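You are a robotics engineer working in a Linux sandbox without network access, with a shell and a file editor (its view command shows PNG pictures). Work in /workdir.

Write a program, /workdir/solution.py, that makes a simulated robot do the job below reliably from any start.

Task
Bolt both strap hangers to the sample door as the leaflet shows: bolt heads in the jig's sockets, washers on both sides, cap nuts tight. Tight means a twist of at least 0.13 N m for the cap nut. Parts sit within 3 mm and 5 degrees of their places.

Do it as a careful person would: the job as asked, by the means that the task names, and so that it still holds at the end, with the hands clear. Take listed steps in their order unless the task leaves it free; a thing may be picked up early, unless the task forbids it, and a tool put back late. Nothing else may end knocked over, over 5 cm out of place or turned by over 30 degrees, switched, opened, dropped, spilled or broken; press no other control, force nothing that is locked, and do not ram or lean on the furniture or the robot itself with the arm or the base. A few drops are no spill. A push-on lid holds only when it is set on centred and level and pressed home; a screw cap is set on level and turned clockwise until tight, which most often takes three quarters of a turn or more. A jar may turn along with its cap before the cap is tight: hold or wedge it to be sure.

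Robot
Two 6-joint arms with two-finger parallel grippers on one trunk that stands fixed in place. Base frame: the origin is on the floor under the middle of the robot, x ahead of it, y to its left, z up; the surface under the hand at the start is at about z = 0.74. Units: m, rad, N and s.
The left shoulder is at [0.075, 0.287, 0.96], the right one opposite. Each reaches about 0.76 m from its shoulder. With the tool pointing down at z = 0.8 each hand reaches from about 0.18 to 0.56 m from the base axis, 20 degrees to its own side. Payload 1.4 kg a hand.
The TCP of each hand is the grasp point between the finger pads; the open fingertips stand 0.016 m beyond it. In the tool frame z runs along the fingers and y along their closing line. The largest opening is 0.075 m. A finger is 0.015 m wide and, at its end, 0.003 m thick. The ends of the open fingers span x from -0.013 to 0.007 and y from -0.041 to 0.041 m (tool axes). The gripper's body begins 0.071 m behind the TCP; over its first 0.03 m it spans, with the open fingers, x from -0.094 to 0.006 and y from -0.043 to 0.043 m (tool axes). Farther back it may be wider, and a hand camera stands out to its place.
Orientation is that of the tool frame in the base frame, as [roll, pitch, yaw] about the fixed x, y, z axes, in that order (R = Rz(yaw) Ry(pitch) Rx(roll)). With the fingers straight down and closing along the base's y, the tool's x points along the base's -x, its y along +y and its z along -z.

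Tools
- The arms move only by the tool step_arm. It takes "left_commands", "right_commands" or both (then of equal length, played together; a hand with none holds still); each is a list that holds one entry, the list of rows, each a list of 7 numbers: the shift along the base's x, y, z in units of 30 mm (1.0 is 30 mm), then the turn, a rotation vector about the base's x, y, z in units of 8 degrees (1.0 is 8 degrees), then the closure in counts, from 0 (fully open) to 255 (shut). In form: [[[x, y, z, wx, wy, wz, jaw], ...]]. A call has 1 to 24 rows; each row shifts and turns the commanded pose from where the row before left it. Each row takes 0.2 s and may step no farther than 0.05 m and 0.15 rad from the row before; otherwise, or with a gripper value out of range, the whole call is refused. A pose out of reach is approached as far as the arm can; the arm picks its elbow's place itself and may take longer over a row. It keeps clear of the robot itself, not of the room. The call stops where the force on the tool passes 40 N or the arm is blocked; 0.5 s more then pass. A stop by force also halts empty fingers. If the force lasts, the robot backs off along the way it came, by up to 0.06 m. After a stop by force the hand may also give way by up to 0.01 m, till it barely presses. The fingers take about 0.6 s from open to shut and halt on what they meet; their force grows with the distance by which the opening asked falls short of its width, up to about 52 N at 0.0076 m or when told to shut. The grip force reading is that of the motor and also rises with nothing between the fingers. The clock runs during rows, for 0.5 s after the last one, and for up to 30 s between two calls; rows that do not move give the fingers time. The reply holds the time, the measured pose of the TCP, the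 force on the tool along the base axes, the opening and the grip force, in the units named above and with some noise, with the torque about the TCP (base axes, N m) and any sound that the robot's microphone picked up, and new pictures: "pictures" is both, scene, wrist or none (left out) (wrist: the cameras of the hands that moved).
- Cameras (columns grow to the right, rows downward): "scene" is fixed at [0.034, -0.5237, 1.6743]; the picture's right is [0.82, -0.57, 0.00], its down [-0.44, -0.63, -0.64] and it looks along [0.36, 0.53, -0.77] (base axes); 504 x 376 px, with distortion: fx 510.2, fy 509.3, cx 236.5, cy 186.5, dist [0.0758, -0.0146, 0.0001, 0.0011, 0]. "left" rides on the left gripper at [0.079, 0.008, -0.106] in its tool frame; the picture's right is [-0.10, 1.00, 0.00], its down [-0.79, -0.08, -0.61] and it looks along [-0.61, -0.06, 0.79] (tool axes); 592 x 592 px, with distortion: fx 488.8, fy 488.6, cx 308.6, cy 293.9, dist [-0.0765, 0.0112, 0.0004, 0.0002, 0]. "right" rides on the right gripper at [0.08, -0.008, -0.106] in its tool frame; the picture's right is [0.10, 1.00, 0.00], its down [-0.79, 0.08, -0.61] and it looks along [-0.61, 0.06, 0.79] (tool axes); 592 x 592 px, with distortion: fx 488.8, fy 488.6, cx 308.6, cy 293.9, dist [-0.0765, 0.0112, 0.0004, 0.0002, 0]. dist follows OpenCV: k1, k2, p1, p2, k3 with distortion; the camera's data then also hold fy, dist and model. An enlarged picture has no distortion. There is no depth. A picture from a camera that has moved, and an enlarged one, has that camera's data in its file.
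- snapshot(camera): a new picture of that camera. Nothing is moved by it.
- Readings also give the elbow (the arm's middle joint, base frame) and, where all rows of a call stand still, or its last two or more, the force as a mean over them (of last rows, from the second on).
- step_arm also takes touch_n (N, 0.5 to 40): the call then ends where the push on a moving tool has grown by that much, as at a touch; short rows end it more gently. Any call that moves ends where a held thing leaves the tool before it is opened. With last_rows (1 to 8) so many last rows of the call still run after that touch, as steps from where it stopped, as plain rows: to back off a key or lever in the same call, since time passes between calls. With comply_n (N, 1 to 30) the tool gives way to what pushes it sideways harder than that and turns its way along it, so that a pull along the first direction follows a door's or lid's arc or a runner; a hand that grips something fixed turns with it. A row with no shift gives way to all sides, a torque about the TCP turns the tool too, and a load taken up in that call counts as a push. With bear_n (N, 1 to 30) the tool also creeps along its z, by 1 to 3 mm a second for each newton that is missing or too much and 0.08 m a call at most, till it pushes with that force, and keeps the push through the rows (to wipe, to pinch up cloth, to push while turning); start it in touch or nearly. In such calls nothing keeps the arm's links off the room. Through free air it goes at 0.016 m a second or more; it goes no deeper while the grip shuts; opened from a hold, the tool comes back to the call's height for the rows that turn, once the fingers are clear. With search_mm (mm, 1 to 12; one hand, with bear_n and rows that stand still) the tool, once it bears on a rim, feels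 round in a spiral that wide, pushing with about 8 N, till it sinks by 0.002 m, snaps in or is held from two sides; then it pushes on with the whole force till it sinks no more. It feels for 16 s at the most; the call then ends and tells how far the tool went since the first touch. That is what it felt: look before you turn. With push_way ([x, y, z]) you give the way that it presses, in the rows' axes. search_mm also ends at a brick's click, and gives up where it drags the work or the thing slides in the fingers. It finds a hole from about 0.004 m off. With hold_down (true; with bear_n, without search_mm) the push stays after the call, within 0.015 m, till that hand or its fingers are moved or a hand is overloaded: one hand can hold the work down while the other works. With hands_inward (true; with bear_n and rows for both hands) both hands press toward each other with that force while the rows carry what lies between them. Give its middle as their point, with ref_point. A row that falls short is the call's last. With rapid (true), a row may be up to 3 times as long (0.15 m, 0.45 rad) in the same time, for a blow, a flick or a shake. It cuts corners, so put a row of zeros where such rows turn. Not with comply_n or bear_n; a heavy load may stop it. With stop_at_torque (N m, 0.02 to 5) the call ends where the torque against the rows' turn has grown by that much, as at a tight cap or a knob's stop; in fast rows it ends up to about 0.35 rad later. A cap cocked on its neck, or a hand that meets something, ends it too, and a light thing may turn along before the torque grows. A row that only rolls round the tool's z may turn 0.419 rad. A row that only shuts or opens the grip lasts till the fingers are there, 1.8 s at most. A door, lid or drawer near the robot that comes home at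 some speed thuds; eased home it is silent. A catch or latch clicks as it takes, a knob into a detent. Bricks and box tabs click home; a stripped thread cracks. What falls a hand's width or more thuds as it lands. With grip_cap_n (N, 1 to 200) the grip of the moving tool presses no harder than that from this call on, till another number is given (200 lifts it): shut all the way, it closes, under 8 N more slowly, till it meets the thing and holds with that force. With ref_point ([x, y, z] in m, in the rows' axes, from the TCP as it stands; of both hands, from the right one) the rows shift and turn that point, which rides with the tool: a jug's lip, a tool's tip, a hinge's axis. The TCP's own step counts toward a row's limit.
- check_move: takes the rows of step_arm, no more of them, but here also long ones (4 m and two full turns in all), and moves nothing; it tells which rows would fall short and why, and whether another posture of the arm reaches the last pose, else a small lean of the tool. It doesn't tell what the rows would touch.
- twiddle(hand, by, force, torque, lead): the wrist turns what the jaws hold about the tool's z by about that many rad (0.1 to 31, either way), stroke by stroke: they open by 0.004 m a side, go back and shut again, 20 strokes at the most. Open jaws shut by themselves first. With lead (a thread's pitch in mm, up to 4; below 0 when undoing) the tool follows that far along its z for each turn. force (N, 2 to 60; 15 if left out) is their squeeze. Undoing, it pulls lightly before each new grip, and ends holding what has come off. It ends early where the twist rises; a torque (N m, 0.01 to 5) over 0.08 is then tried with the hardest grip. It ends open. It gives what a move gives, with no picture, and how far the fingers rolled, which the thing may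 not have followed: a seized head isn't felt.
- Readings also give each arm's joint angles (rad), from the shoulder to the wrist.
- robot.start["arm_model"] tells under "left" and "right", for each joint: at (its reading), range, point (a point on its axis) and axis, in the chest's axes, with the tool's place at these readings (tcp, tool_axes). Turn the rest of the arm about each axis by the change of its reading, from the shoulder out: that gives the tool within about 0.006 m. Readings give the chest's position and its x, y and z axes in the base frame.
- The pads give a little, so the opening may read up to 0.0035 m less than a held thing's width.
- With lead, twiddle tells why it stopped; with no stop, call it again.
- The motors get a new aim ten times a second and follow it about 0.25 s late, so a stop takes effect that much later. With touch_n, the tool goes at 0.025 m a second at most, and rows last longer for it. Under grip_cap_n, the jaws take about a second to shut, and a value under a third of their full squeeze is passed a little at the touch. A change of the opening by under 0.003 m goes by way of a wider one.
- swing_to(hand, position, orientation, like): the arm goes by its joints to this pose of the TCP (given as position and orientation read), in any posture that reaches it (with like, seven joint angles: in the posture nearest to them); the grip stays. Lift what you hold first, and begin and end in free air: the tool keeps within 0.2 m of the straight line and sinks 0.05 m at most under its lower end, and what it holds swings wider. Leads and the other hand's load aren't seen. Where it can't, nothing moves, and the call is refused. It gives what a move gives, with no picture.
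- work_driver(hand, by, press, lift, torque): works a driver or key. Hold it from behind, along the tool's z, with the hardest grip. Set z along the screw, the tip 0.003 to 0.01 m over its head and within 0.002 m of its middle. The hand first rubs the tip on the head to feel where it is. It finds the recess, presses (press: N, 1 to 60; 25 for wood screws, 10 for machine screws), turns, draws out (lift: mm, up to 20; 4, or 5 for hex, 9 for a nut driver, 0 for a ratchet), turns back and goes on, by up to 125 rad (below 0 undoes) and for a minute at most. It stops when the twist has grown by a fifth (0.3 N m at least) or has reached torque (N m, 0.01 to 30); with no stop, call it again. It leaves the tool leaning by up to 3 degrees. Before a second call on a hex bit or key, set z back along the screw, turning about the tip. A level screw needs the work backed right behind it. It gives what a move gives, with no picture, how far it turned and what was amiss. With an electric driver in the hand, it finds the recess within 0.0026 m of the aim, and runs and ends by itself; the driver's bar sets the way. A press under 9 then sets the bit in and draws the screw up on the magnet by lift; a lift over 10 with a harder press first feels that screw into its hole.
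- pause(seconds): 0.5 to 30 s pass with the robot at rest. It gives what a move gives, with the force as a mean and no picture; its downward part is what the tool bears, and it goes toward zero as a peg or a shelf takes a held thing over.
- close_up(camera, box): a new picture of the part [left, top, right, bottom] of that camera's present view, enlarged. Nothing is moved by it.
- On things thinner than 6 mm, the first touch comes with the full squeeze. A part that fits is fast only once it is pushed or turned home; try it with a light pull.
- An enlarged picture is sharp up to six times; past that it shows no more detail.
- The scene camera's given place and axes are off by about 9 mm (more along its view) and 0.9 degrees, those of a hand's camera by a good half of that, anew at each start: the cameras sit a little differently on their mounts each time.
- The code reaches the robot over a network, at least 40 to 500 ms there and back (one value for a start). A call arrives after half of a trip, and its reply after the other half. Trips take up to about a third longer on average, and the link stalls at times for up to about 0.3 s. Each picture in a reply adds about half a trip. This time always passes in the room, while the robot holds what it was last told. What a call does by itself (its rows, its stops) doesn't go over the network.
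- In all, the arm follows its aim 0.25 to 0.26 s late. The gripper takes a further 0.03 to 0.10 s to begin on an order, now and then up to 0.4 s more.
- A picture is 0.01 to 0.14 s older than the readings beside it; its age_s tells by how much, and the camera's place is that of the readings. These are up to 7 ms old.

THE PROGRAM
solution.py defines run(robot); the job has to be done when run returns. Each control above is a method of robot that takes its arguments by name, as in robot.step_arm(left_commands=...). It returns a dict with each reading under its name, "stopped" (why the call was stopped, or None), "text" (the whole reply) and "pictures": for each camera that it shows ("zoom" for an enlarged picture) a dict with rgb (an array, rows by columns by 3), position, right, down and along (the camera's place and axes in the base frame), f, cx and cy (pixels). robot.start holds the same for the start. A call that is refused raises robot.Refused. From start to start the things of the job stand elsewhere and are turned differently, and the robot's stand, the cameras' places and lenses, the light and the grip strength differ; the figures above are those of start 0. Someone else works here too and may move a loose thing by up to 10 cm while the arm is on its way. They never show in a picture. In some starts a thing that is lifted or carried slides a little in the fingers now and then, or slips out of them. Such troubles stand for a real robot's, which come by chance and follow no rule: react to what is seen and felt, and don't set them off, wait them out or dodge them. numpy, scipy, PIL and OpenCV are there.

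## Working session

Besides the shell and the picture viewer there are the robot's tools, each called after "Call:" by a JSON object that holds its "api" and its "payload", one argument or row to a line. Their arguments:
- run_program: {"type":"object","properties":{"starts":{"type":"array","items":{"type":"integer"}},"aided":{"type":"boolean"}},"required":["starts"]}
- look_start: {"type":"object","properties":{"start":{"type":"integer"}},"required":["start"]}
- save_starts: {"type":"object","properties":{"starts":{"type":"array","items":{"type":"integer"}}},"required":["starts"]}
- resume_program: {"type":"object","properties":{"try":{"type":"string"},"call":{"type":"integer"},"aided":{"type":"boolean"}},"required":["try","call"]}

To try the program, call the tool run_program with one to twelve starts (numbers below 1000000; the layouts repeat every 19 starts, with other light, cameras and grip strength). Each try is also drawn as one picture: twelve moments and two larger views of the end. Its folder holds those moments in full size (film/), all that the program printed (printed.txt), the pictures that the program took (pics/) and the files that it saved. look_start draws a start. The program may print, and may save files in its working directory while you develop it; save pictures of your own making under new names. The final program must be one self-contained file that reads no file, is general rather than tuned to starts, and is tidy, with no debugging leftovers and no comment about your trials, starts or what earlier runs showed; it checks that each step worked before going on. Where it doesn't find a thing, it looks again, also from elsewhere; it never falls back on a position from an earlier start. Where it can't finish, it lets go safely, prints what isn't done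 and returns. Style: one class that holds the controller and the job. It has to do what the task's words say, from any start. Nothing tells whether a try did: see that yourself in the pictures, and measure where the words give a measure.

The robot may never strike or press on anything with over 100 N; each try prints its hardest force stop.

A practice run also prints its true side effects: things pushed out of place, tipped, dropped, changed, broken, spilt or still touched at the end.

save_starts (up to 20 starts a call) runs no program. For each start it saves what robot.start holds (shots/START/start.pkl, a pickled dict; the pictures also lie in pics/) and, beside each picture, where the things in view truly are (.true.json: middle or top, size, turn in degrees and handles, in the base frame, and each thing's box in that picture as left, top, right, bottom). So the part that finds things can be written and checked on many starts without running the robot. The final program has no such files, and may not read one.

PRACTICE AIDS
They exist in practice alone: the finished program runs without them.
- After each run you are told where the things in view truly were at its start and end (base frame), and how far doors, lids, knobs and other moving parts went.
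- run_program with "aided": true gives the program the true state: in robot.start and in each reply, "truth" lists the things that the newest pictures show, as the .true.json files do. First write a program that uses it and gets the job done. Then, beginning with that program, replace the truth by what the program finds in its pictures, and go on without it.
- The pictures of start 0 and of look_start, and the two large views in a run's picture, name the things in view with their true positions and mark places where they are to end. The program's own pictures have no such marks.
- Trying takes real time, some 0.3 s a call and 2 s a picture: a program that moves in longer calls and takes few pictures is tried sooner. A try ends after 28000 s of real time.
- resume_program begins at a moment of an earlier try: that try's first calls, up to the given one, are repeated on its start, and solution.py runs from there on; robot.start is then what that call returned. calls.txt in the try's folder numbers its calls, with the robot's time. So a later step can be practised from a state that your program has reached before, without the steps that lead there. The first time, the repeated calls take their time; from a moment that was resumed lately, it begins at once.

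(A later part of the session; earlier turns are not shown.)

```bash
cd /workdir && cat src/d_job.py
```

```text
    # ------------------------------------------------------------ reaching

    def other(self, arm):
        return self.right if arm is self.left else self.left

    @staticmethod
    def bearing(arm, point):
        return np.arctan2(point[1] - arm.base[1, 3], point[0] - arm.base[0, 3])

    @staticmethod
    def off_trunk(arm, tool):
        """How much room a hand's camera has to spare ahead of the trunk."""
        return (tool @ arm.camera.mount)[0, 3] - CLEAR_OF_TRUNK

    def elbow_at(self, arm, goal):
        """How far the elbow is bent at a goal; 0 where the arm can't get there with room to spare."""
        joints = self.solve(arm, goal, np.array([self.bearing(arm, goal[:3, 3]), 0.8, 1.4, 0.3, 0, 0]))
        miss = difference(goal, self.true_chain(arm, joints)[0])
        clear = self.off_trunk(arm, goal) > 0 and (np.abs(joints) < HIGHEST - 0.05).all()
        return joints[2] if clear and norm(miss) < 0.003 else 0

    def grip_point(self, part, T=None):
        return apply(self.where(part) if T is None else T, np.array(GRIP_POINTS[part.kind]) * MM)

    @staticmethod
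    def lies_flat(part):
        return part.kind == "washer" and part.on_board is None

    def pinch_point(self, part):
        """The grip point on a part as it lies: under the axis of a fallen one, and no lower than a flat washer."""
        return self.grip_point(part) + 5 * MM * (part.pose[:3, 2] - UP) + self.lies_flat(part) * 2.5 * MM * UP

    def obstacles(self, part):
        """Points on and in all that rises around a part."""
        points = grid(self.pinch_point(part) + 3 * MM * UP, 0.17, 2.5 * MM).reshape(-1, 3)
        rise = self.heights(points, without=part) - points[:, 2]
        return np.concatenate([(points + np.outer(share * rise, UP))[rise > 0] for share in (0, 0.5, 1)])

    def room(self, part, grip, obstacles, margin=JAW_MARGIN):
        """How far the obstacles stay from a hand whose jaws close on a part."""
        points = apply(inverse(grip), obstacles)
        aside = np.abs(points[:, 1]) - GRIP_WIDTHS[part.kind] / 2
        at_finger = np.c_[points[:, 0], aside - np.clip(aside, 0, margin / 2), points[:, 2]]
        return min(clearance(points, [*HAND, CAMERA_HOUSING]), clearance(at_finger, self.left.fingers[1].solids))

    def heading(self, arm, part, T):
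        """The way in which the hand leans out over a part at T: along a long one, else outward or past the trunk."""
        if part.kind in LOADS:
            return yaw_of(T)
        outward = self.bearing(arm, T[:3, 3])
        aside = np.arccos(np.clip((T[0, 3] - CLEAR_OF_TRUNK) / CAMERA_TRAIL, 0, 1))
        if aside and part.kind in SIX_SIDED:
            aside += 30 * DEG
        return np.copysign(max(abs(outward), aside), outward)

    def elbow_for(self, arm, part, T, lean):
        """How far the elbow is bent where the hand grips a part at T, however the part's flats are turned."""
        point, heading = self.grip_point(part, T), self.heading(arm, part, T)
        turns = (-30, 0, 30) if part.kind in SIX_SIDED else (0,)
        return min(self.elbow_at(arm, grip_pose(point, heading + angle * DEG, lean)) for angle in turns)

    def lean_for(self, arm, part, T):
        """The least lean with which the arm grips a part at T with its elbow well bent."""
        for lean in np.arange(15, 49, 3):
            if self.elbow_for(arm, part, T, lean * DEG) > np.interp(lean, (27, 48), (1.1, 0.575)):
                return lean * DEG
        return np.inf

    def lean_between(self, arm, part, T):
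        """A lean that serves both where a part lies and at T."""
        tipped = part.pose[2, 0] * (part.kind in LOADS)
        lean = max(self.lean_for(arm, part, part.pose), self.lean_for(arm, part, T) + tipped)
        if lean == np.inf:
            raise LookupError(f"a {part.kind} lies out of reach")
        return lean

    def travel(self, arm, goal, height=TRAVEL_Z):
        """Up, across and down to a goal."""
        start = self.tool(arm)
        if norm(difference(goal, start)[:2]) < 25 * MM:
            self.move(arm, goal)
        else:
            self.move(arm, *[raised(T, height - T[2, 3]) for T in (start, goal) if T[2, 3] < height - 5 * MM], goal,
                      pace=0.5 if arm.load[0] else 1)

    def park(self, arm):
        if norm(difference(arm.rest, self.tool(arm))[:3]) > 0.04:
            self.travel(arm, arm.rest)

    # ------------------------------------------------------------ finding

    def survey(self):
        """Finds the jig, the board, the door and the hangers."""
        for arm in (self.left, self.right):
            self.swing(arm, arm.rest)
        wanted = [(self.board, (0.48, -0.2), 0), (self.jig, (0.55, 0.05), 0), (self.door, (0.46, 0.35), 0),
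                  *[(hanger, (0.74, 0.35), np.pi / 2) for hanger in self.hangers]]
        views = [(self.right, 0.29, -0.22, 0), (self.right, 0.40, -0.03, 12), (self.left, 0.36, 0.35, 0),
                 (self.left, 0.50, 0.38, 10), (self.left, 0.42, 0.10, -8)]
        for arm, x, y, yaw in views:
            self.park(self.other(arm))
            self.travel(arm, grip_pose((x, y, VIEW_Z), yaw * DEG, 10 * DEG))
            picture = self.photograph(arm.camera)
            self.take_bearings(picture)
            for thing, centre, heading in wanted:
                if thing.pose is None and norm(np.subtract(centre, (x + 0.15, y))) < 0.15:
                    self.find(picture, thing, centre, 0.18, heading)
        for thing, centre, heading in wanted:
            if thing.pose is None:
                self.seek(thing, np.array(centre), 0.25, heading)
        self.park(self.left)
        self.look(self.overview)

    def view(self, point, aslant=0.0):
        """Brings a hand to where its camera looks down at a point, outward or more from the side; gives the camera."""
        arm = self.left if point[1] > 0.05 else self.right
        self.park(self.other(arm))
        arm.opening, outward = WIDE_OPEN, self.bearing(arm, point)
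        way = flat(yaw=outward + (aslant if outward > 0 else -aslant))[:2, 0]
        place = np.clip(point[:2] - 0.15 * way, (0.25, -0.4), (0.48, 0.38))
        sight = point[:2] - place + CAMERA_TRAIL * way
        lean = np.interp(norm(sight), (0.1, 0.25), (-8, 10)) * DEG
        self.travel(arm, grip_pose((*place, VIEW_Z), np.arctan2(sight[1], sight[0]), lean))
        return arm.camera

    def make_out(self, picture, part, *region):
        """Like find, for a small part: each likely spot is enlarged, and what is found has to show from a side too."""
        arm, centre, width = picture.camera.holder, flat(z=CENTRES[part.kind]), 0.12 if part.kind == "bolt" else 0.09
        viewpoint = self.tool(arm)
        for _, T in apart([(score, T @ centre) for score, T in self.likely_poses(picture, part, *region)], 25 * MM, 4):
            enlarged = self.photograph(arm.camera, T[:3, 3], width)
            self.take_bearings(enlarged)
            if self.find_small(enlarged, part, T[:3, 3]):
                self.note("SIGHTED", part.pose[:3, 3] / MM, round(tilt_of(part.pose) / DEG), "%.2f" % self.found[0][0])  # DEV
                for aslant in (45 * DEG, -30 * DEG):
                    camera = self.view(T[:3, 3], aslant)
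                    self.take_bearings(self.photograph(camera), [part])
                    if self.inspect(camera.holder, part, width, share_to_show(part, part.pose)):
                        return True
                part.pose = None
                self.park(self.other(arm))
                self.travel(arm, viewpoint)
        return False

    def seek(self, thing, centre, radius, yaw, askew=0.0):
        """Looks for a thing around a centre, from as many places as it takes; after a setback, from a new one first."""
        thing.pose = thing.holder = None
        find = self.make_out if thing.kind in SMALL_PARTS else self.find
        thing.searches += askew > 0
        for aside in [*np.roll(ASIDES, min(1 - thing.searches, 0), 0), *2.5 * ASIDES[1:]]:
            picture = self.photograph(self.view(centre[:2] + aside))
            self.take_bearings(picture)
            if find(picture, thing, centre[:2] + aside / 2, radius + norm(aside) / 2, yaw, askew):
                return
        raise LookupError(f"a {thing.kind} is not to be found")

    def shows_at_place(self, part, T):
        """Looks from above for a part that was last at T, over its place: it may be down in it, or have caught."""
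        picture = self.photograph(self.view(T[:3, 3]), T[:3, 3], None if part.kind in LOADS else 0.11)
        self.take_bearings(picture, [part])
        guesses = [partial(self.assume, part, at, spreads, self.jig)
                   for spreads in (spread(1, 0.5, 1, 2), spread(3, 4, 4, 6))
                   for at in (pose(self.seat(part)[:3, 3], T[:3, :3]), T)]
        return self.best_guess(picture, [part], guesses, 40, 0.42) > 0

    def portray(self, arm, part, width):
        """A picture of a part from a hand's camera, enlarged if the part is small."""
        middle = apply(self.where(part), part.solids[-1].middle * 0.6)
        return self.photograph(arm.camera, middle, None if part.kind in LOADS else width)

    def inspect(self, arm, part, width=0.075, needed=0.4):
        """Looks closely at a part, and tells whether it shows near where it should be."""
        picture = self.portray(arm, part, width)
        self.take_bearings(picture, [part])
        return self.match(picture, [part], needed=needed)

    def measure_flats(self, arm, part):
        """Finds how a six-sided part is turned about its axis."""
        def spin(angle):
            self.assume(part, self.where(part) @ flat(yaw=angle), spread(0.1, 0.05, 0.1, 6), part, part.holder)

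        picture = self.photograph(arm.camera, apply(self.where(part), 12 * MM * UP), 0.06)
        self.take_bearings(picture, [part])
        self.best_guess(picture, [part], [partial(spin, a) for a in np.array([0, -12, 12, -24, 24]) * DEG], 25, 0.4)

    def stand_by(self, arm, part):
        """Brings the other hand to where its camera sees a part's place from the side."""
        helper = self.other(arm)
        helper.opening = WIDE_OPEN
        if part is self.door:
            point, heading, lean = (-0.065, helper.side * 0.21, 0.10), 55 * DEG, 28 * DEG
        else:
            point, heading, lean = (-0.06, helper.side * 0.13, 0.13), 65 * DEG, 25 * DEG
        goal = self.jig.pose @ grip_pose(point, arm.side * heading, lean)
        if norm(difference(goal, self.tool(helper))[:3]) > 0.02:
            self.travel(helper, goal)
            self.look(helper.camera)
        self.watcher = helper

    def watch(self, part):
        """Looks at a part from the side, if a hand stands by for that, and tells whether it shows."""
        if not self.watcher:
            return False
        if part is self.door:
            seen = self.look(self.watcher.camera, part)
            return self.look(self.overview, part, at=apply(self.jig.pose, BOLT_TIP * UP), width=0.33) or seen
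        fingers = part.holder.fingers if part.holder else []
        return self.look(self.watcher.camera, part, *fingers, at=self.grip_point(part),
                         width=0.22 if part.kind in LOADS else 0.11)

    # ------------------------------------------------------------ handling

    def approach(self, arm, part, heading, lean, margin=JAW_MARGIN):
        """Brings the open jaws down around a part; for one that lies low, until they touch down."""
        def grip(height=0.0):
            point = self.pinch_point(part)
            return advanced(grip_pose(point, heading, lean), -height * self.sinking(arm, point))

        low = self.lies_flat(part) or tilt_of(part.pose) > 45 * DEG
        self.note("PICK", arm.name, part.kind, part.pose[:3, 3] / MM, round(heading / DEG), round(lean / DEG))  # DEV
        arm.opening, arm.stiction, self.watcher = GRIP_WIDTHS[part.kind] + margin, 0.7 * arm.stiction, None
        self.park(self.other(arm))
        self.travel(arm, raised(grip(), 40 * MM))
        self.doubt(part, spread(0.5, 0.05, 0.1, 0))
        part.tries.append(grip())
        if not self.inspect(arm, part, 0.14):
            raise RuntimeError(f"a {part.kind} is not where it was")
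        if part.kind == "nut" and not is_askew(part, part.pose):
            self.measure_flats(arm, part)
            heading += wrap(yaw_of(part.pose) - heading, 60 * DEG)
        self.move(arm, grip(8 * MM))
        for _ in range(3):
            if not self.inspect(arm, part):
                raise RuntimeError(f"a {part.kind} is not where it was")
            if not self.trim(arm, np.eye(4), grip(7 * MM), spread(1, 3.5, 2, 2)):
                break
        self.lower(arm, self.tool(arm)[2, 3] - grip()[2, 3] + low * 2 * MM)
        if not low:
            self.trim(arm, np.eye(4), grip(), spread(1.5, 2, 3, 3), 4)

    def lift(self, arm, part):
        """Shuts the jaws on a part and lifts it."""
        self.set_jaws(arm, GRIP_WIDTHS[part.kind] - (12 if part.kind in LOADS else 5) * MM, rows=5)
        self.assume(part, part.pose, spread(0.7, 0.15, 1.5, 2), part, arm)
        part.pose[1, 3] -= self.grip_point(part, part.pose)[1]
        arm.held, part.on_board = part, None
        self.check_hold(arm)
        self.move(arm, raised(self.tool(arm), 30 * MM), pace=0.25)
        self.check_hold(arm)
        part.tries = []

    def pick(self, arm, part, T):
        """Picks a part up that is to go to T."""
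        self.approach(arm, part, self.heading(arm, part, part.pose), self.lean_between(arm, part, T))
        self.lift(arm, part)
        if part.kind == "bolt":
            self.measure_flats(arm, part)

    def failed_grips(self, part):
        """The grips that have failed on a part about where it lies now."""
        return [grip for grip in part.tries if norm(apply(grip, FINGERTIP) - self.pinch_point(part)) < 25 * MM]

    def lies_free(self, arm, part, lean):
        """Tells whether a small part that has left its place has room for the usual grip."""
        heading = self.heading(arm, part, part.pose)
        heading += (part.kind == "nut") * wrap(yaw_of(part.pose) - heading, 60 * DEG)
        room = self.room(part, grip_pose(self.pinch_point(part), heading, lean), self.obstacles(part))
        self.note("ROOM", room / MM)  # DEV
        return room > 4 * MM and len(self.failed_grips(part)) < 2

    def retrieve(self, part):
        """Brings a small part that lies badly to the lay-by, by a grip that has room and has not failed before."""
        point, obstacles, options = self.pinch_point(part), self.obstacles(part), []
        if is_askew(part, part.pose):
            first, step = np.arctan2(-part.pose[1, 2], -part.pose[0, 2]), 180
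        else:
            first, step = yaw_of(part.pose), 60 if part.kind == "nut" else 15
        for heading, lean in product(first + np.arange(0, 360, step) * DEG, np.arange(15, 46, 10) * DEG):
            grip = grip_pose(point, heading, lean)
            repeats = sum(norm(difference(grip, tried)[3:]) < 8 * DEG for tried in self.failed_grips(part))
< truncated lines 281-488 >
...."""
        for _ in range(5):
            self.line_up(arm, target, tolerance)
            self.lower_to(arm, target()[2, 3] - depth - 2.5 * MM)
            self.check_hold(arm)
            T = self.where(arm.held)
            self.note("sunk", difference(T, target()) / spread(1, 1, 1, 1))  # DEV
            height = T[2, 3] - target()[2, 3]
            if height < -depth:
                return
            if not self.watcher:
                # One camera tells distance poorly; the height at which the part caught tells it better.
                sight = T[:3, 3] - self.where(arm.camera)[:3, 3]
                shift = -sight / sight[2] * np.clip(0.7 * height, -MM, MM)
                arm.held.pose = inverse(self.tool(arm)) @ shifted(T, shift)
        raise RuntimeError(f"a {arm.held.kind} does not go into its place")

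    def set_down(self, arm, tolerance):
        """Lowers a part that is on the bolts to its place, in steps whose arcs stay near the plumb line."""
        part, pushes = arm.held, 0
        for _ in range(7):
            T, corners = self.where(part), part.solids[0].corners
            height = T[2, 3] - self.seat(part)[2, 3]
            room = (apply(T, corners) - apply(self.seat(part), corners))[:, 2].min()
            self.note("room", room / MM, difference(T, self.seat(part)) / spread(1, 1, 1, 1))  # DEV
            if room < (1.5 + 3 * pushes) * MM:
                return
            last = room < 8 * MM
            pushes += last
            step = room + 2 * MM if last else np.clip(room - 5 * MM, 5 * MM, 12 * MM)
            ahead = room if last else step / 2
            goal = advanced(raised(self.seat(part), height - ahead), -ahead * self.sinking(arm, T[:3, 3]))
            self.trim(arm, part.pose, goal, tolerance, 3)
            self.lower_to(arm, T[2, 3] - step)
            self.check_hold(arm)
        raise RuntimeError(f"a {part.kind} does not go down on its bolts")

    def leave(self, arm, T, spreads, like):
        kind = arm.held.kind
        if not self.let_go(arm, T, spreads, like):
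            raise RuntimeError(f"a {kind} does not show in its place")

    def fit_bolt(self, arm, bolt):
        self.take(arm, bolt, self.seat(bolt))
        yaw = self.facing(arm, self.seat(bolt), 60 * DEG)
        self.carry(arm, self.seat(bolt, SOCKET_RIM + 25 * MM, yaw))
        self.thread_on(arm, partial(self.seat, bolt, SOCKET_RIM - 0.5 * MM, yaw), spread(0.6, 2, 2, 2), 1.8 * MM)
        self.leave(arm, self.seat(bolt, yaw=yaw), spread(0.3, 0.1, 0.2, 3), self.jig)

    def fit_washer(self, arm, washer):
        self.take(arm, washer, self.on_bolt(washer, BOLT_TIP))
        yaw = self.facing(arm, self.seat(washer))
        self.carry(arm, self.on_bolt(washer, BOLT_TIP + 25 * MM, yaw), watched=washer.place[2, 3] > DOOR_TOP)
        self.thread_on(arm, partial(self.on_bolt, washer, BOLT_TIP - 1.2 * MM, yaw), spread(0.5, 2, 4, 10), 1.5 * MM)
        self.leave(arm, self.on_bolt(washer, washer.place[2, 3], yaw), spread(0.7, 0.3, 1, 0), self.bolt_for(washer))

    def unsettle_bolts(self):
        """Allows for the bolts having been tilted by what went over them."""
        for thing in self.things:
            if thing.kind == "bolt":
                self.doubt(thing, spread(0.1, 0.05, 0.6, 0))

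    def fit_door(self, arm, door):
        self.take(arm, door, self.seat(door, BOLT_TIP))
        self.stand_by(arm, door)
        self.carry(arm, self.seat(door, BOLT_TIP + 22 * MM), 0.89)
        self.thread_on(arm, partial(self.seat, door, BOLT_TIP - 11 * MM), spread(0.9, 2.5, 1.2, 0.4), 4 * MM)
        self.set_down(arm, spread(1.2, 4, 1.5, 0.5))
        self.unsettle_bolts()
        self.leave(arm, self.seat(door), spread(1, 0.5, 0.3, 0.5), self.jig)

    def fit_hanger(self, arm, hanger):
        leans = [self.lean_for(hand, hanger, hanger.pose) for hand in (self.left, self.right)]
        if min(leans) > 37 * DEG and hanger.pose[2, 3] < TABLE_Z + 30 * MM:
            self.fetch(hanger)
        self.take(arm, hanger, self.seat(hanger, BOLT_TIP))
        self.carry(arm, self.seat(hanger, BOLT_TIP + 30 * MM), watched=True)
        self.thread_on(arm, partial(self.seat, hanger, BOLT_TIP - 1.2 * MM), spread(0.7, 2, 2, 0.8), 3 * MM)
        self.set_down(arm, spread(1.5, 4, 3, 2))
        self.unsettle_bolts()
        self.leave(arm, self.seat(hanger), spread(1, 0.5, 0.3, 1), self.jig)

    def fit_nut(self, arm, nut):
        if nut.run is None:
            self.take(arm, nut, self.on_bolt(nut, BOLT_TIP))
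            yaw = self.facing(arm, self.seat(nut)) + 30 * DEG
            self.carry(arm, self.on_bolt(nut, BOLT_TIP + 25 * MM, yaw), watched=True)
            self.start_nut(arm, nut, partial(self.on_bolt, nut, BOLT_TIP - 0.3 * MM, yaw))
        else:
            self.approach(arm, nut, self.heading(arm, nut, nut.pose), self.lean_between(arm, nut, nut.pose))
            self.stand_by(arm, nut)
        self.screw_down(arm, nut)
        self.move(arm, raised(self.tool(arm), 40 * MM), pace=0.4)
        self.doubt(nut, spread(0.3, 1, 0.2, 5))
        self.inspect(arm, nut, 0.1)
        self.watch(nut)
        self.note("RESULT nut", difference(self.where(nut), self.seat(nut))[:3] / MM)  # DEV

    def start_nut(self, arm, nut, target):
        """Sets the held nut on its bolt and turns it, until a light pull no longer lifts it off."""
        for _ in range(5):
            self.line_up(arm, target, spread(0.45, 2, 3, 10), 4 * MM)
            self.lower_to(arm, target()[2, 3] - 2.5 * MM)
            self.check_hold(arm)
            self.note("sunk", difference(self.where(nut), target()) / spread(1, 1, 1, 1))  # DEV
            nut.run, grip = 0.0, inverse(nut.pose)
            self.follow(arm, [target() @ flat(z=-2 * MM, yaw=-60 * DEG * share) @ grip for share in eased(12)])
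            self.lower(arm, -6 * MM)
            self.check_hold(arm)
            self.note("pulled", difference(self.where(nut), target()) / spread(1, 1, 1, 1))  # DEV
            if self.where(nut)[2, 3] < target()[2, 3] + 3 * MM:
                return
            nut.run = None
        raise RuntimeError("a nut does not take the thread")

    def twist(self, arm, nut, grip, angle, rate, opening, **options):
        """Turns the hand about a nut's axis, at a rate for each row; tells whether it was stopped."""
        shares = eased(int(abs(angle) / rate) + 1)
        reply = self.follow(arm, [nut.pose @ flat(yaw=angle * share) @ grip for share in shares], opening, **options)
        self.track(arm, nut, grip)
        if angle < 0: self.note("STROKE", "%.2f" % (nut.run / PITCH * 6), reply[arm.name + "_torque"], reply[arm.name + "_wrist_force"], "gap %.1f" % (arm.gap / MM), reply["stopped"], difference(self.tool(arm), nut.pose @ grip)[:3] / MM)  # DEV
        return bool(reply["stopped"])

    @staticmethod
    def on_flats(arm):
        return 14.5 * MM < arm.gap < 18.7 * MM

    def track(self, arm, nut, grip):
        """Turns a nut's pose as the hand has turned, and down its thread if the jaws held it."""
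        turned = yaw_of(inverse(nut.pose) @ self.tool(arm) @ inverse(grip))
        run = -turned * PITCH / (2 * np.pi) * self.on_flats(arm)
        sunk = min(run, max(nut.pose[2, 3] - self.seat(nut)[2, 3], 0))
        self.assume(nut, nut.pose @ flat(z=-sunk, yaw=turned), spread(0.1, 0.1, 0, 0), nut)
        nut.run += run
        if arm.gap < 14.5 * MM:
            raise RuntimeError("a nut is not on its bolt")

    def screw_down(self, arm, nut):
        """Turns a nut down, a sixth of a turn with each stroke, until it is tight."""
        def stroke():
            return wrap(yaw_of(nut.pose) - self.bearing(arm, nut.pose[:3, 3])) + 30 * DEG

        grip = grip_pose((-1.5 * MM, 0, 2.5 * MM), 0, lean_of(self.tool(arm)))
        yaw, height = heading_of(self.tool(arm)) - yaw_of(self.jig.pose), BOLT_TIP - 0.5 * MM - min(nut.run, FREE_RUN)
        self.assume(nut, self.on_bolt(nut, height, yaw), spread(0.3, 0.3, 0.2, 0), self.bolt_for(nut))
        arm.held, stiff = None, False
        for count in range(60):
            seated = stiff or nut.run > FREE_RUN
            unsure = seated or count % 6 == 0 or not self.on_flats(arm)
            if stroke() < 25 * DEG:
                self.twist(arm, nut, grip, 60 * DEG, 11 * DEG, 32 * MM)
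            if unsure:
                self.inspect(arm, nut, 0.1)
                self.watch(nut)
                self.note("NUT", count, difference(self.where(nut), self.seat(nut))[:3] / MM)  # DEV
            if seated:
                torque = self.tighten(arm, nut, grip, stroke())
                if torque > TIGHT:
                    print(f"A nut is tight after {nut.run / PITCH:.1f} turns; the twist read {torque:.2f} N m.")
                    return
            elif self.twist(arm, nut, grip, -stroke(), (7 if count < 3 else 11) * DEG, 13 * MM, stop_at_torque=0.2):
                stiff = True
                self.set_jaws(arm, 32 * MM)
                self.swing(arm, arm.aim)
        raise RuntimeError("a nut does not get tight")

    def tighten(self, arm, nut, grip, stroke):
        """Turns a nut on in small steps with the hardest grip, lets go, and gives the greatest twist read."""
        self.trim(arm, np.eye(4), nut.pose @ grip, spread(1, 1.2, 2, 2), 4)
        self.set_jaws(arm, 0, rows=5)
        least, twists = arm.gap, [0.0]
        for angle in np.arange(3 * DEG, stroke, 3 * DEG):
            reply = self.follow(arm, [nut.pose @ flat(yaw=short - angle) @ grip for short in (1.5 * DEG, 0)])
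            twists.append(reply[arm.name + "_torque"][2] * self.on_flats(arm))
            least = min(least, arm.gap)
            self.note("TIGHT %.0f" % (angle / DEG), "turned %.1f" % (yaw_of(inverse(nut.pose) @ self.tool(arm) @ inverse(grip)) / DEG), reply[arm.name + "_torque"], reply[arm.name + "_wrist_force"], "gap %.1f" % (arm.gap / MM))  # DEV
            if min(twists[-2:]) > TIGHT or arm.gap > least + 0.8 * MM:
                break
        self.track(arm, nut, grip)
        self.set_jaws(arm, 32 * MM)
        return max(twists)

    # ------------------------------------------------------------ the job

    def get_clear(self):
        """Draws both hands back from whatever they touch; one that holds no loose part opens first."""
        self.watcher = None
        for arm in (self.left, self.right):
            if not self.grips(arm) or arm.held.run is not None:
                arm.held, arm.load = None, NO_LOAD
                self.set_jaws(arm, max(arm.opening, min(arm.gap + 16 * MM, WIDE_OPEN)))
            tool = self.tool(arm)
            if tool[2, 3] < TRAVEL_Z:
                back = tool if arm.held else tool @ flat(z=-40 * MM)
                back = shifted(back, (max(8 * MM - self.off_trunk(arm, back), 0), 0, 0))
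                self.move(arm, back, raised(back, max(TRAVEL_Z - back[2, 3], 0)), pace=0.4)
            self.swing(arm, arm.aim)

    def empty_hands(self):
        """Gets both hands clear and lays down what they hold; tells whether they held anything."""
        self.get_clear()
        holders = [arm for arm in (self.left, self.right) if arm.held]
        for arm in holders:
            self.lay_down(arm)
        return bool(holders)

    def regain(self, part):
        """Finds a part again after a setback, with both hands empty."""
        T = part.last = part.last if part.pose is None else self.where(part)
        if self.empty_hands():
            return
        part.pose = part.holder = None
        if norm(difference(T, self.seat(part))[:2]) < 15 * MM and self.shows_at_place(part, T):
            return
        board = self.board.pose
        if part.on_board is not None and not self.look(self.view(board[:3, 3]), self.board):
            self.seek(self.board, board[:3, 3], 0.13, yaw_of(board))
        else:
            part.on_board = part.run = None
            self.seek(part, T[:3, 3], 0.15, yaw_of(T), 2)

    def persist(self, arm, part):
        """Fits a part, and starts over from wherever a setback has left it."""
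        fit = {"bolt": self.fit_bolt, "washer": self.fit_washer, "door": self.fit_door,
               "hanger": self.fit_hanger, "nut": self.fit_nut}[part.kind]
        for attempt in range(10):
            try:
                if attempt:
                    self.regain(part)
                if part.kind == "nut" or not self.in_place(part):
                    fit(arm, part)
                if not self.in_place(part):
                    raise RuntimeError(f"a {part.kind} is not in its place")
                part.fitted = True
                return
            except self.setbacks as setback:
                print(f"Setback: {setback}.")
                self.note("SETBACK", setback)  # DEV
        raise LookupError(f"a {part.kind} could not be fitted")

    def assign(self, kind, place):
        """The arm for a place, and the part for it: the left arm gets the small parts nearest to it."""
        arm = self.right if place[1, 3] < 0 else self.left
        parts = sorted((t for t in self.things if t.kind == kind and t.place is None),
                       key=lambda part: norm((part.pose - self.left.base)[:2, 3]))
        part = parts[0 if arm is self.left or kind in LOADS else -1]
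        part.place = place
        return arm, part

    def review(self):
        """Looks once more at the parts that hold the others down."""
        self.watcher = None
        parts = [thing for thing in self.things if thing.kind in ("door", "hanger", "nut")]
        for part in sorted(parts, key=lambda thing: -thing.place[1, 3]):
            part.fitted = self.shows_at_place(part, part.pose) and self.in_place(part)
            self.note("REVIEW", part.kind, part.fitted, difference(self.where(part), self.seat(part)) / spread(1, 1, 1, 1))  # DEV

    def work(self):
        """Does the leaflet's steps, draws the hands back, and prints what is and isn't done."""
        try:
            self.survey()
            for kind, places in STEPS:
                for place in places:
                    self.persist(*self.assign(kind, place))
            self.review()
        except (LookupError, *self.setbacks) as obstacle:
            print(f"Stopped: {obstacle}.")
            self.note("GAVE UP", traceback.format_exc())  # DEV
        for retreat in (self.empty_hands, partial(self.park, self.left), partial(self.park, self.right)):
            try:
                retreat()
            except (LookupError, *self.setbacks) as obstacle:
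                print(f"While drawing back: {obstacle}.")
        missing = Counter(thing.kind for thing in self.things if thing.kind in GRIP_WIDTHS and not thing.fitted)
        if missing:
            print("Not fitted: " + ", ".join(f"{count} x {kind}" for kind, count in missing.items()) + ".")
        else:
            print("Both hangers are bolted on, and all four nuts are tight.")


def run(robot):
    HangerJob(robot).work()
```

```bash
cd /workdir && sed -n 278,492p src/d_job.py
```

```text
        for heading, lean in product(first + np.arange(0, 360, step) * DEG, np.arange(15, 46, 10) * DEG):
            grip = grip_pose(point, heading, lean)
            repeats = sum(norm(difference(grip, tried)[3:]) < 8 * DEG for tried in self.failed_grips(part))
            slant = np.arccos(-grip[:3, 2] @ part.pose[:3, 2])
            room = self.room(part, grip, obstacles, SMALL_MARGIN)
            for arm in (self.left, self.right):
                elbow, aside = self.elbow_at(arm, grip), abs(wrap(heading - self.bearing(arm, point)))
                score = min(room, 0.3 * self.off_trunk(arm, grip), 6 * MM) / MM + min(elbow, 1.5)
                if elbow > 0.6:
                    options.append((score - 3 * repeats - slant - aside / 2, arm, heading, lean))
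        if not options:
            raise LookupError(f"a {part.kind} lies out of reach")
        _, arm, heading, lean = ranked(options)[0]
        self.note("RETRIEVE", "%.1f" % _, "room %.1f" % (self.room(part, grip_pose(point, heading, lean), obstacles, SMALL_MARGIN) / MM))  # DEV
        self.park(arm)
        self.approach(arm, part, heading, lean, SMALL_MARGIN)
        self.lift(arm, part)
        self.lay_down(arm)

    @staticmethod
    def grips(arm):
        return bool(arm.held) and arm.gap > GRIP_WIDTHS[arm.held.kind] - 4 * MM

    def shows_held(self, arm, width):
        """Sees where the held part is; it may have slid in the fingers."""
        part = arm.held
        picture = self.portray(arm, part, width)
        self.take_bearings(picture)
        slides = [partial(self.doubt, part, spreads, pose(self.grip_point(part, np.eye(4))))
                  for spreads in (spread(0.05, 0.15, 0.2, 0.1), spread(0.3, 2, 1.5, 0.5), spread(0.7, 5, 4, 2))]
        seen = (self.best_guess(picture, [part], slides[:1], 25, 0.68)
                or self.best_guess(picture, [part], slides, 60, 0.4))
        seen = self.watch(part) or seen
        weight, centre = LOADS.get(part.kind, NO_LOAD)
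        arm.load = weight, apply(part.pose, centre)
        return seen

    def check_hold(self, arm, width=0.075):
        if not self.grips(arm):
            raise RuntimeError(f"a {arm.held.kind} is not in the hand")
        if not self.shows_held(arm, width):
            raise RuntimeError(f"a {arm.held.kind} does not show in the hand")

    def carry(self, arm, T, height=TRAVEL_Z, watched=False):
        """Brings the held part to T and sees that it is still in the hand."""
        self.travel(arm, T @ inverse(arm.held.pose), height)
        if watched:
            self.stand_by(arm, arm.held)
        self.check_hold(arm, 0.16)

    def facing(self, arm, T, period=None):
        """The turn of T about its z, by whole periods if given, that has the holding hand point outward."""
        off = wrap(self.bearing(arm, T[:3, 3]) - heading_of(T @ inverse(arm.held.pose)))
        return off - wrap(off, period) if period else off

    def lower_to(self, arm, height):
        self.lower(arm, self.where(arm.held)[2, 3] - height)

    def let_go(self, arm, T, spreads, like=None):
        """Opens the hand, lifts it clear, and tells whether the part has settled at T."""
        part, arm.load = arm.held, NO_LOAD
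        if part.kind in LOADS:
            self.set_jaws(arm, arm.opening)
        self.set_jaws(arm, GRIP_WIDTHS[part.kind] + 14 * MM, rows=5)
        self.assume(part, T, spreads, like)
        arm.held = None
        self.move(arm, raised(self.tool(arm), 25 * MM), pace=0.4)
        T0 = inverse(self.where(self.jig)) @ T  # DEV
        seen = [self.inspect(arm, part, 0.09), self.watch(part)]
        self.note("RESULT", part.kind, seen, difference(inverse(self.where(self.jig)) @ self.where(part), T0) / spread(1, 1, 1, 1))  # DEV
        return any(seen)

    def lay_by(self, part):
        return self.jig.pose @ LARGE_LAY_BYS.get(part.kind, LAY_BY)

    def lay_down(self, arm):
        """Sets the held part down on a free place on the bench."""
        part, self.watcher = arm.held, None
        T = self.lay_by(part)
        self.park(self.other(arm))
        if part.kind not in LOADS:
            T = T @ flat(yaw=self.facing(arm, T))
        upright = part.kind in LOADS or 0 < lean_of(T @ inverse(part.pose)) < 54 * DEG
        if not upright:
            self.park(arm)
            T = self.next_best(arm, T)
        self.travel(arm, raised(T, 12 * MM) @ inverse(part.pose), 0.89 if part is self.door else TRAVEL_Z)
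        self.shows_held(arm, 0.16)
        self.trim(arm, part.pose, raised(T, 10 * MM), spread(8, 6, 2, 10), 4)
        self.lower_to(arm, T[2, 3] - 2 * MM)
        T = shifted(T, difference(self.where(part), T)[:3] * (1, 1, 0))
        if not (self.let_go(arm, T, spread(2.5, 0.1, 0.2, 3)) and upright) or part.kind in LOADS:
            self.seek(part, T[:3, 3], 0.06, yaw_of(T))

    def next_best(self, arm, T):
        """How to set a part down at T that is held aslant: nearly upright, or lying so that it can be stood up next."""
        part = arm.held
        needed = lean_of(T @ inverse(part.pose))
        lean = np.clip(needed, -42 * DEG, 48 * DEG)
        if abs(needed) > 58 * DEG and part.kind in SIX_SIDED:
            lean = np.clip(needed - np.copysign(92 * DEG, needed), 10 * DEG, 45 * DEG)
        sideways = lean < 0 or needed > 58 * DEG
        hand = grip_pose(T[:3, 3], self.bearing(arm, T[:3, 3]) - sideways * arm.side * np.pi / 2, lean)
        bottom = min(lowest(part.solids, hand @ part.pose), lowest(arm.fingers[0].solids, hand))
        return raised(hand @ part.pose, T[2, 3] - bottom)

    def take(self, arm, part, T):
        """Gets a part into a hand, by way of a lay-by where it lies askew, hemmed in, too far off or too near."""
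        for count in range(5):
            stray = part.kind in SMALL_PARTS and part.on_board is None
            own, others = (self.lean_for(hand, part, part.pose) for hand in (arm, self.other(arm)))
            porter = self.other(arm) if own > max(37 * DEG, others) and part is not self.door else arm
            if porter is arm and own < np.inf and not is_askew(part, part.pose):
                lean = self.lean_between(arm, part, T)
                free = count or not stray or self.lies_free(arm, part, lean)
                if free and self.elbow_for(arm, part, part.pose, lean):
                    self.pick(arm, part, T)
                    return
            if stray:
                self.retrieve(part)
            else:
                self.pick(porter, part, self.lay_by(part))
                self.lay_down(porter)
        raise RuntimeError(f"a {part.kind} does not come to lie well")

    def fetch(self, hanger):
        """Pinches a far hanger's strap from the side, which reaches farther, and drags it near on its wheel."""
        def pinch(at, back=0.0):
            return at @ flat(y=back) @ pose(rotation=(20 * DEG, 0, 0)) @ SIDEWAYS

        def spot():
            return flat(*apply(self.where(hanger), (50 * MM, edge, 2.2 * MM)), heading + np.pi / 2)

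        def sighted(back):
            if not self.look(arm.camera, hanger):
                raise RuntimeError("a hanger is not where it was")
            return pinch(raised(spot(), -2.5 * MM), back)

        arm, at = self.left, self.where(hanger)
        outward, across = self.bearing(arm, self.grip_point(hanger)), yaw_of(at) - np.pi / 2
        heading = across + np.clip(np.clip(across, outward, outward + 20 * DEG) - across, -25 * DEG, 25 * DEG)
        for edge in np.array([-5, -1, 3, 6]) * MM:
            if self.elbow_at(arm, pinch(spot())) > 0.8:
                break
        if not self.elbow_at(arm, pinch(spot())):
            raise LookupError("a hanger lies out of reach")
        self.note("FETCH", at[:3, 3] / MM, round(across / DEG), round(heading / DEG), edge / MM, self.elbow_at(arm, pinch(spot())))  # DEV
        arm.opening, self.watcher = 24 * MM, None
        self.park(self.right)
        self.travel(arm, raised(pinch(spot(), 50 * MM), 20 * MM))
        for back, tolerance, tries in ((34 * MM, spread(3, 1.5, 2, 2), 8), (0.0, spread(4, 2, 3, 3), 3)):
            self.move(arm, sighted(back), pace=0.3)
            self.trim(arm, np.eye(4), sighted(back), tolerance, tries)
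        start = spot()
        end = raised(DRAG_TO, start[2, 3])
        laid = end @ inverse(start) @ self.where(hanger)
        self.attach(hanger, arm, inverse(start @ SIDEWAYS) @ self.where(hanger), spread(3, 0.5, 1.5, 4))
        arm.load = LOADS["hanger"][0] / 2, np.zeros(3)
        self.set_jaws(arm, 0, rows=8)
        if arm.gap < 3 * MM:
            raise RuntimeError("a hanger is not in the hand")
        self.photograph(arm.camera)  # DEV
        self.move(arm, *[pinch(at @ pose(13 * MM * UP, (0, 5 * DEG, 0))) for at in (start, end)], pace=0.35)
        self.photograph(arm.camera)  # DEV
        self.move(arm, pinch(raised(end, 6 * MM)), pace=0.3)
        arm.load = NO_LOAD
        self.set_jaws(arm, 14 * MM)
        arm.opening = 22 * MM
        self.assume(hanger, laid, spread(8, 0.3, 0.5, 6))
        self.move(arm, pinch(end))
        self.photograph(arm.camera)  # DEV
        self.move(arm, pinch(end, 45 * MM), raised(pinch(end, 50 * MM), 40 * MM), pace=0.4)
        self.seek(hanger, laid[:3, 3], 0.05, yaw_of(laid))
        self.note("LAID", difference(self.where(hanger), laid) / spread(1, 1, 1, 1))  # DEV

    # ------------------------------------------------------------ fitting

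    def seat(self, part, height=None, yaw=0.0):
        """A part's place in the jig, or a pose at another height over it."""
        return self.jig.pose @ flat(*part.place[:2, 3], part.place[2, 3] if height is None else height, yaw)

    def bolt_for(self, part):
        return min((t for t in self.things if t.kind == "bolt"), key=lambda t: norm((t.place - part.place)[:2, 3]))

    def on_bolt(self, part, height, yaw=0.0):
        """A level pose for a washer or nut on its bolt, which may lean a little."""
        point = apply(self.where(self.bolt_for(part)), (height - SOCKET_FLOOR) * UP)
        return pose(point, self.seat(part, yaw=yaw)[:3, :3])

    def in_place(self, part):
        """Tells whether a part, as last seen, sits within 3 mm and 5 degrees of its place."""
        place = self.on_bolt(part, part.place[2, 3]) if part.kind in ("washer", "nut") else self.seat(part)
        off = difference(self.where(part), place)
        askew = norm(off[3:]) if part.kind in LOADS else tilt_of(self.where(part))
        return not part.holder and norm(off[:3]) < 3 * MM and askew < 5 * DEG

    def line_up(self, arm, target, tolerance, above=5 * MM):
        """Brings the held part to just over a target, a function that gives the part's pose there."""
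        def hover(height):
            return advanced(target(), -height * self.sinking(arm, target()[:3, 3]))

        part = arm.held
        self.move(arm, hover(above + MM) @ inverse(part.pose), pace=0.5)
        for count in range(8):
            self.check_hold(arm)
            if not self.trim(arm, part.pose, hover(above), tolerance * (1 + 0.2 * count), 6):
                return
        raise RuntimeError(f"a {part.kind} can't be lined up")

    def thread_on(self, arm, target, tolerance, depth):
        """Lowers the held part through the target until it has gone in; where it catches, tries anew."""
        for _ in range(5):
            self.line_up(arm, target, tolerance)
            self.lower_to(arm, target()[2, 3] - depth - 2.5 * MM)
            self.check_hold(arm)
```

```bash
cd /workdir && cat build.sh dev/ed.py && grep -n "def look" -A22 src/c_control.py src/b_model.py | head -60; ls runs | tail -30; cat runs/024_start86/printed.txt
```

```text
#!/bin/bash
# build.sh [final]
cd /workdir
python - "$1" <<'P'
import sys,re
parts=[open('src/'+n).read().strip('\n') for n in ('a_geo.py','b_model.py','c_control.py','d_job.py')]
s=parts[0]+'\n\n\n'+parts[1]+'\n\n\n'+parts[2]+'\n\n'+parts[3]+'\n'
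if sys.argv[1]=='final':
    s=''.join(l for l in s.splitlines(True) if '# DEV' not in l)
else:
    s+='\n\n'+open('src/dev.py').read()
    open('dev/job.py','w').write(s)
open('solution.py','w').write(s)
compile(s,'solution.py','exec'); print(len(s.splitlines()),'lines')
P
def sub(f,a,b,n=1):
    s=open(f).read(); assert a in s,(f,a); open(f,'w').write(s.replace(a,b) if n==0 else s.replace(a,b,n))
def method(f,name,text):
    """replace method/function `name` (up to the next def/decorator/section comment at the same indent)"""
    import re
    s=open(f).read(); m=re.search(r'^( *)(@staticmethod\n *)?def %s\('%name,s,re.M); assert m,name
    ind=m.group(1); e=re.compile(r'^(%s|)(def |@|# ---|class |[A-Z_]+ = )'%ind,re.M).search(s,m.end())
    end=e.start() if e else len(s); old=s[m.start():end]; tail=old[len(old.rstrip('\n')):]
    open(f,'w').write(s[:m.start()]+(text.strip('\n')+tail if text else '')+s[end:])
a='/workdir/src/a_geo.py'; b='/workdir/src/b_model.py'; c='/workdir/src/c_control.py'; d='/workdir/src/d_job.py'
src/c_control.py:213:    def look(self, camera, *group, at=None, width=None):
src/c_control.py-214-        """Takes a picture and tells whether the group shows near where it should be."""
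src/c_control.py-215-        picture = self.photograph(camera, at, width)
src/c_control.py-216-        self.take_bearings(picture, group)
src/c_control.py-217-        return bool(group) and self.match(picture, group) > 0
src/c_control.py-218-
src/c_control.py-219-    def best_guess(self, picture, group, guesses, slack, needed, fewest=8, least=0.0):
src/c_control.py-220-        """Keeps the best matching of several guesses at the group's poses, favouring the earlier ones."""
src/c_control.py-221-        before = best = self.belief()
src/c_control.py-222-        most = 0.0
src/c_control.py-223-        for guess in guesses:
src/c_control.py-224-            self.restore(before)
src/c_control.py-225-            guess()
src/c_control.py-226-            surplus = self.match(picture, group, slack, needed, fewest)
src/c_control.py-227-            if surplus > max(1.15 * most, least):
src/c_control.py-228-                best, most = self.belief(), surplus
src/c_control.py-229-        self.restore(best)
src/c_control.py-230-        return most
src/c_control.py-231-
src/c_control.py-232-    def heights(self, points, without=None):
src/c_control.py-233-        """How high the things that stand still reach, over or under each point."""
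src/c_control.py-234-        eye = pose((0.5, 0, 100), TOOL_DOWN)
src/c_control.py-235-        rays = apply(inverse(eye), points.reshape(-1, 3))
022_start1004
022_start1008
022_start1009
022_start1012
022_start1013
022_start1017
023_start71
023_start72
023_start73
023_start74
023_start75
023_start76
023_start77
023_start78
023_start79
023_start80
023_start81
023_start82
024_start83
024_start84
024_start85
024_start86
024_start87
024_start88
024_start89
024_start90
024_start91
024_start92
024_start93
024_start94
Setback: a hanger is not where it was.
Stopped: a hanger lies out of reach.
Not fitted: 1 x hanger, 4 x washer, 4 x nut.
```

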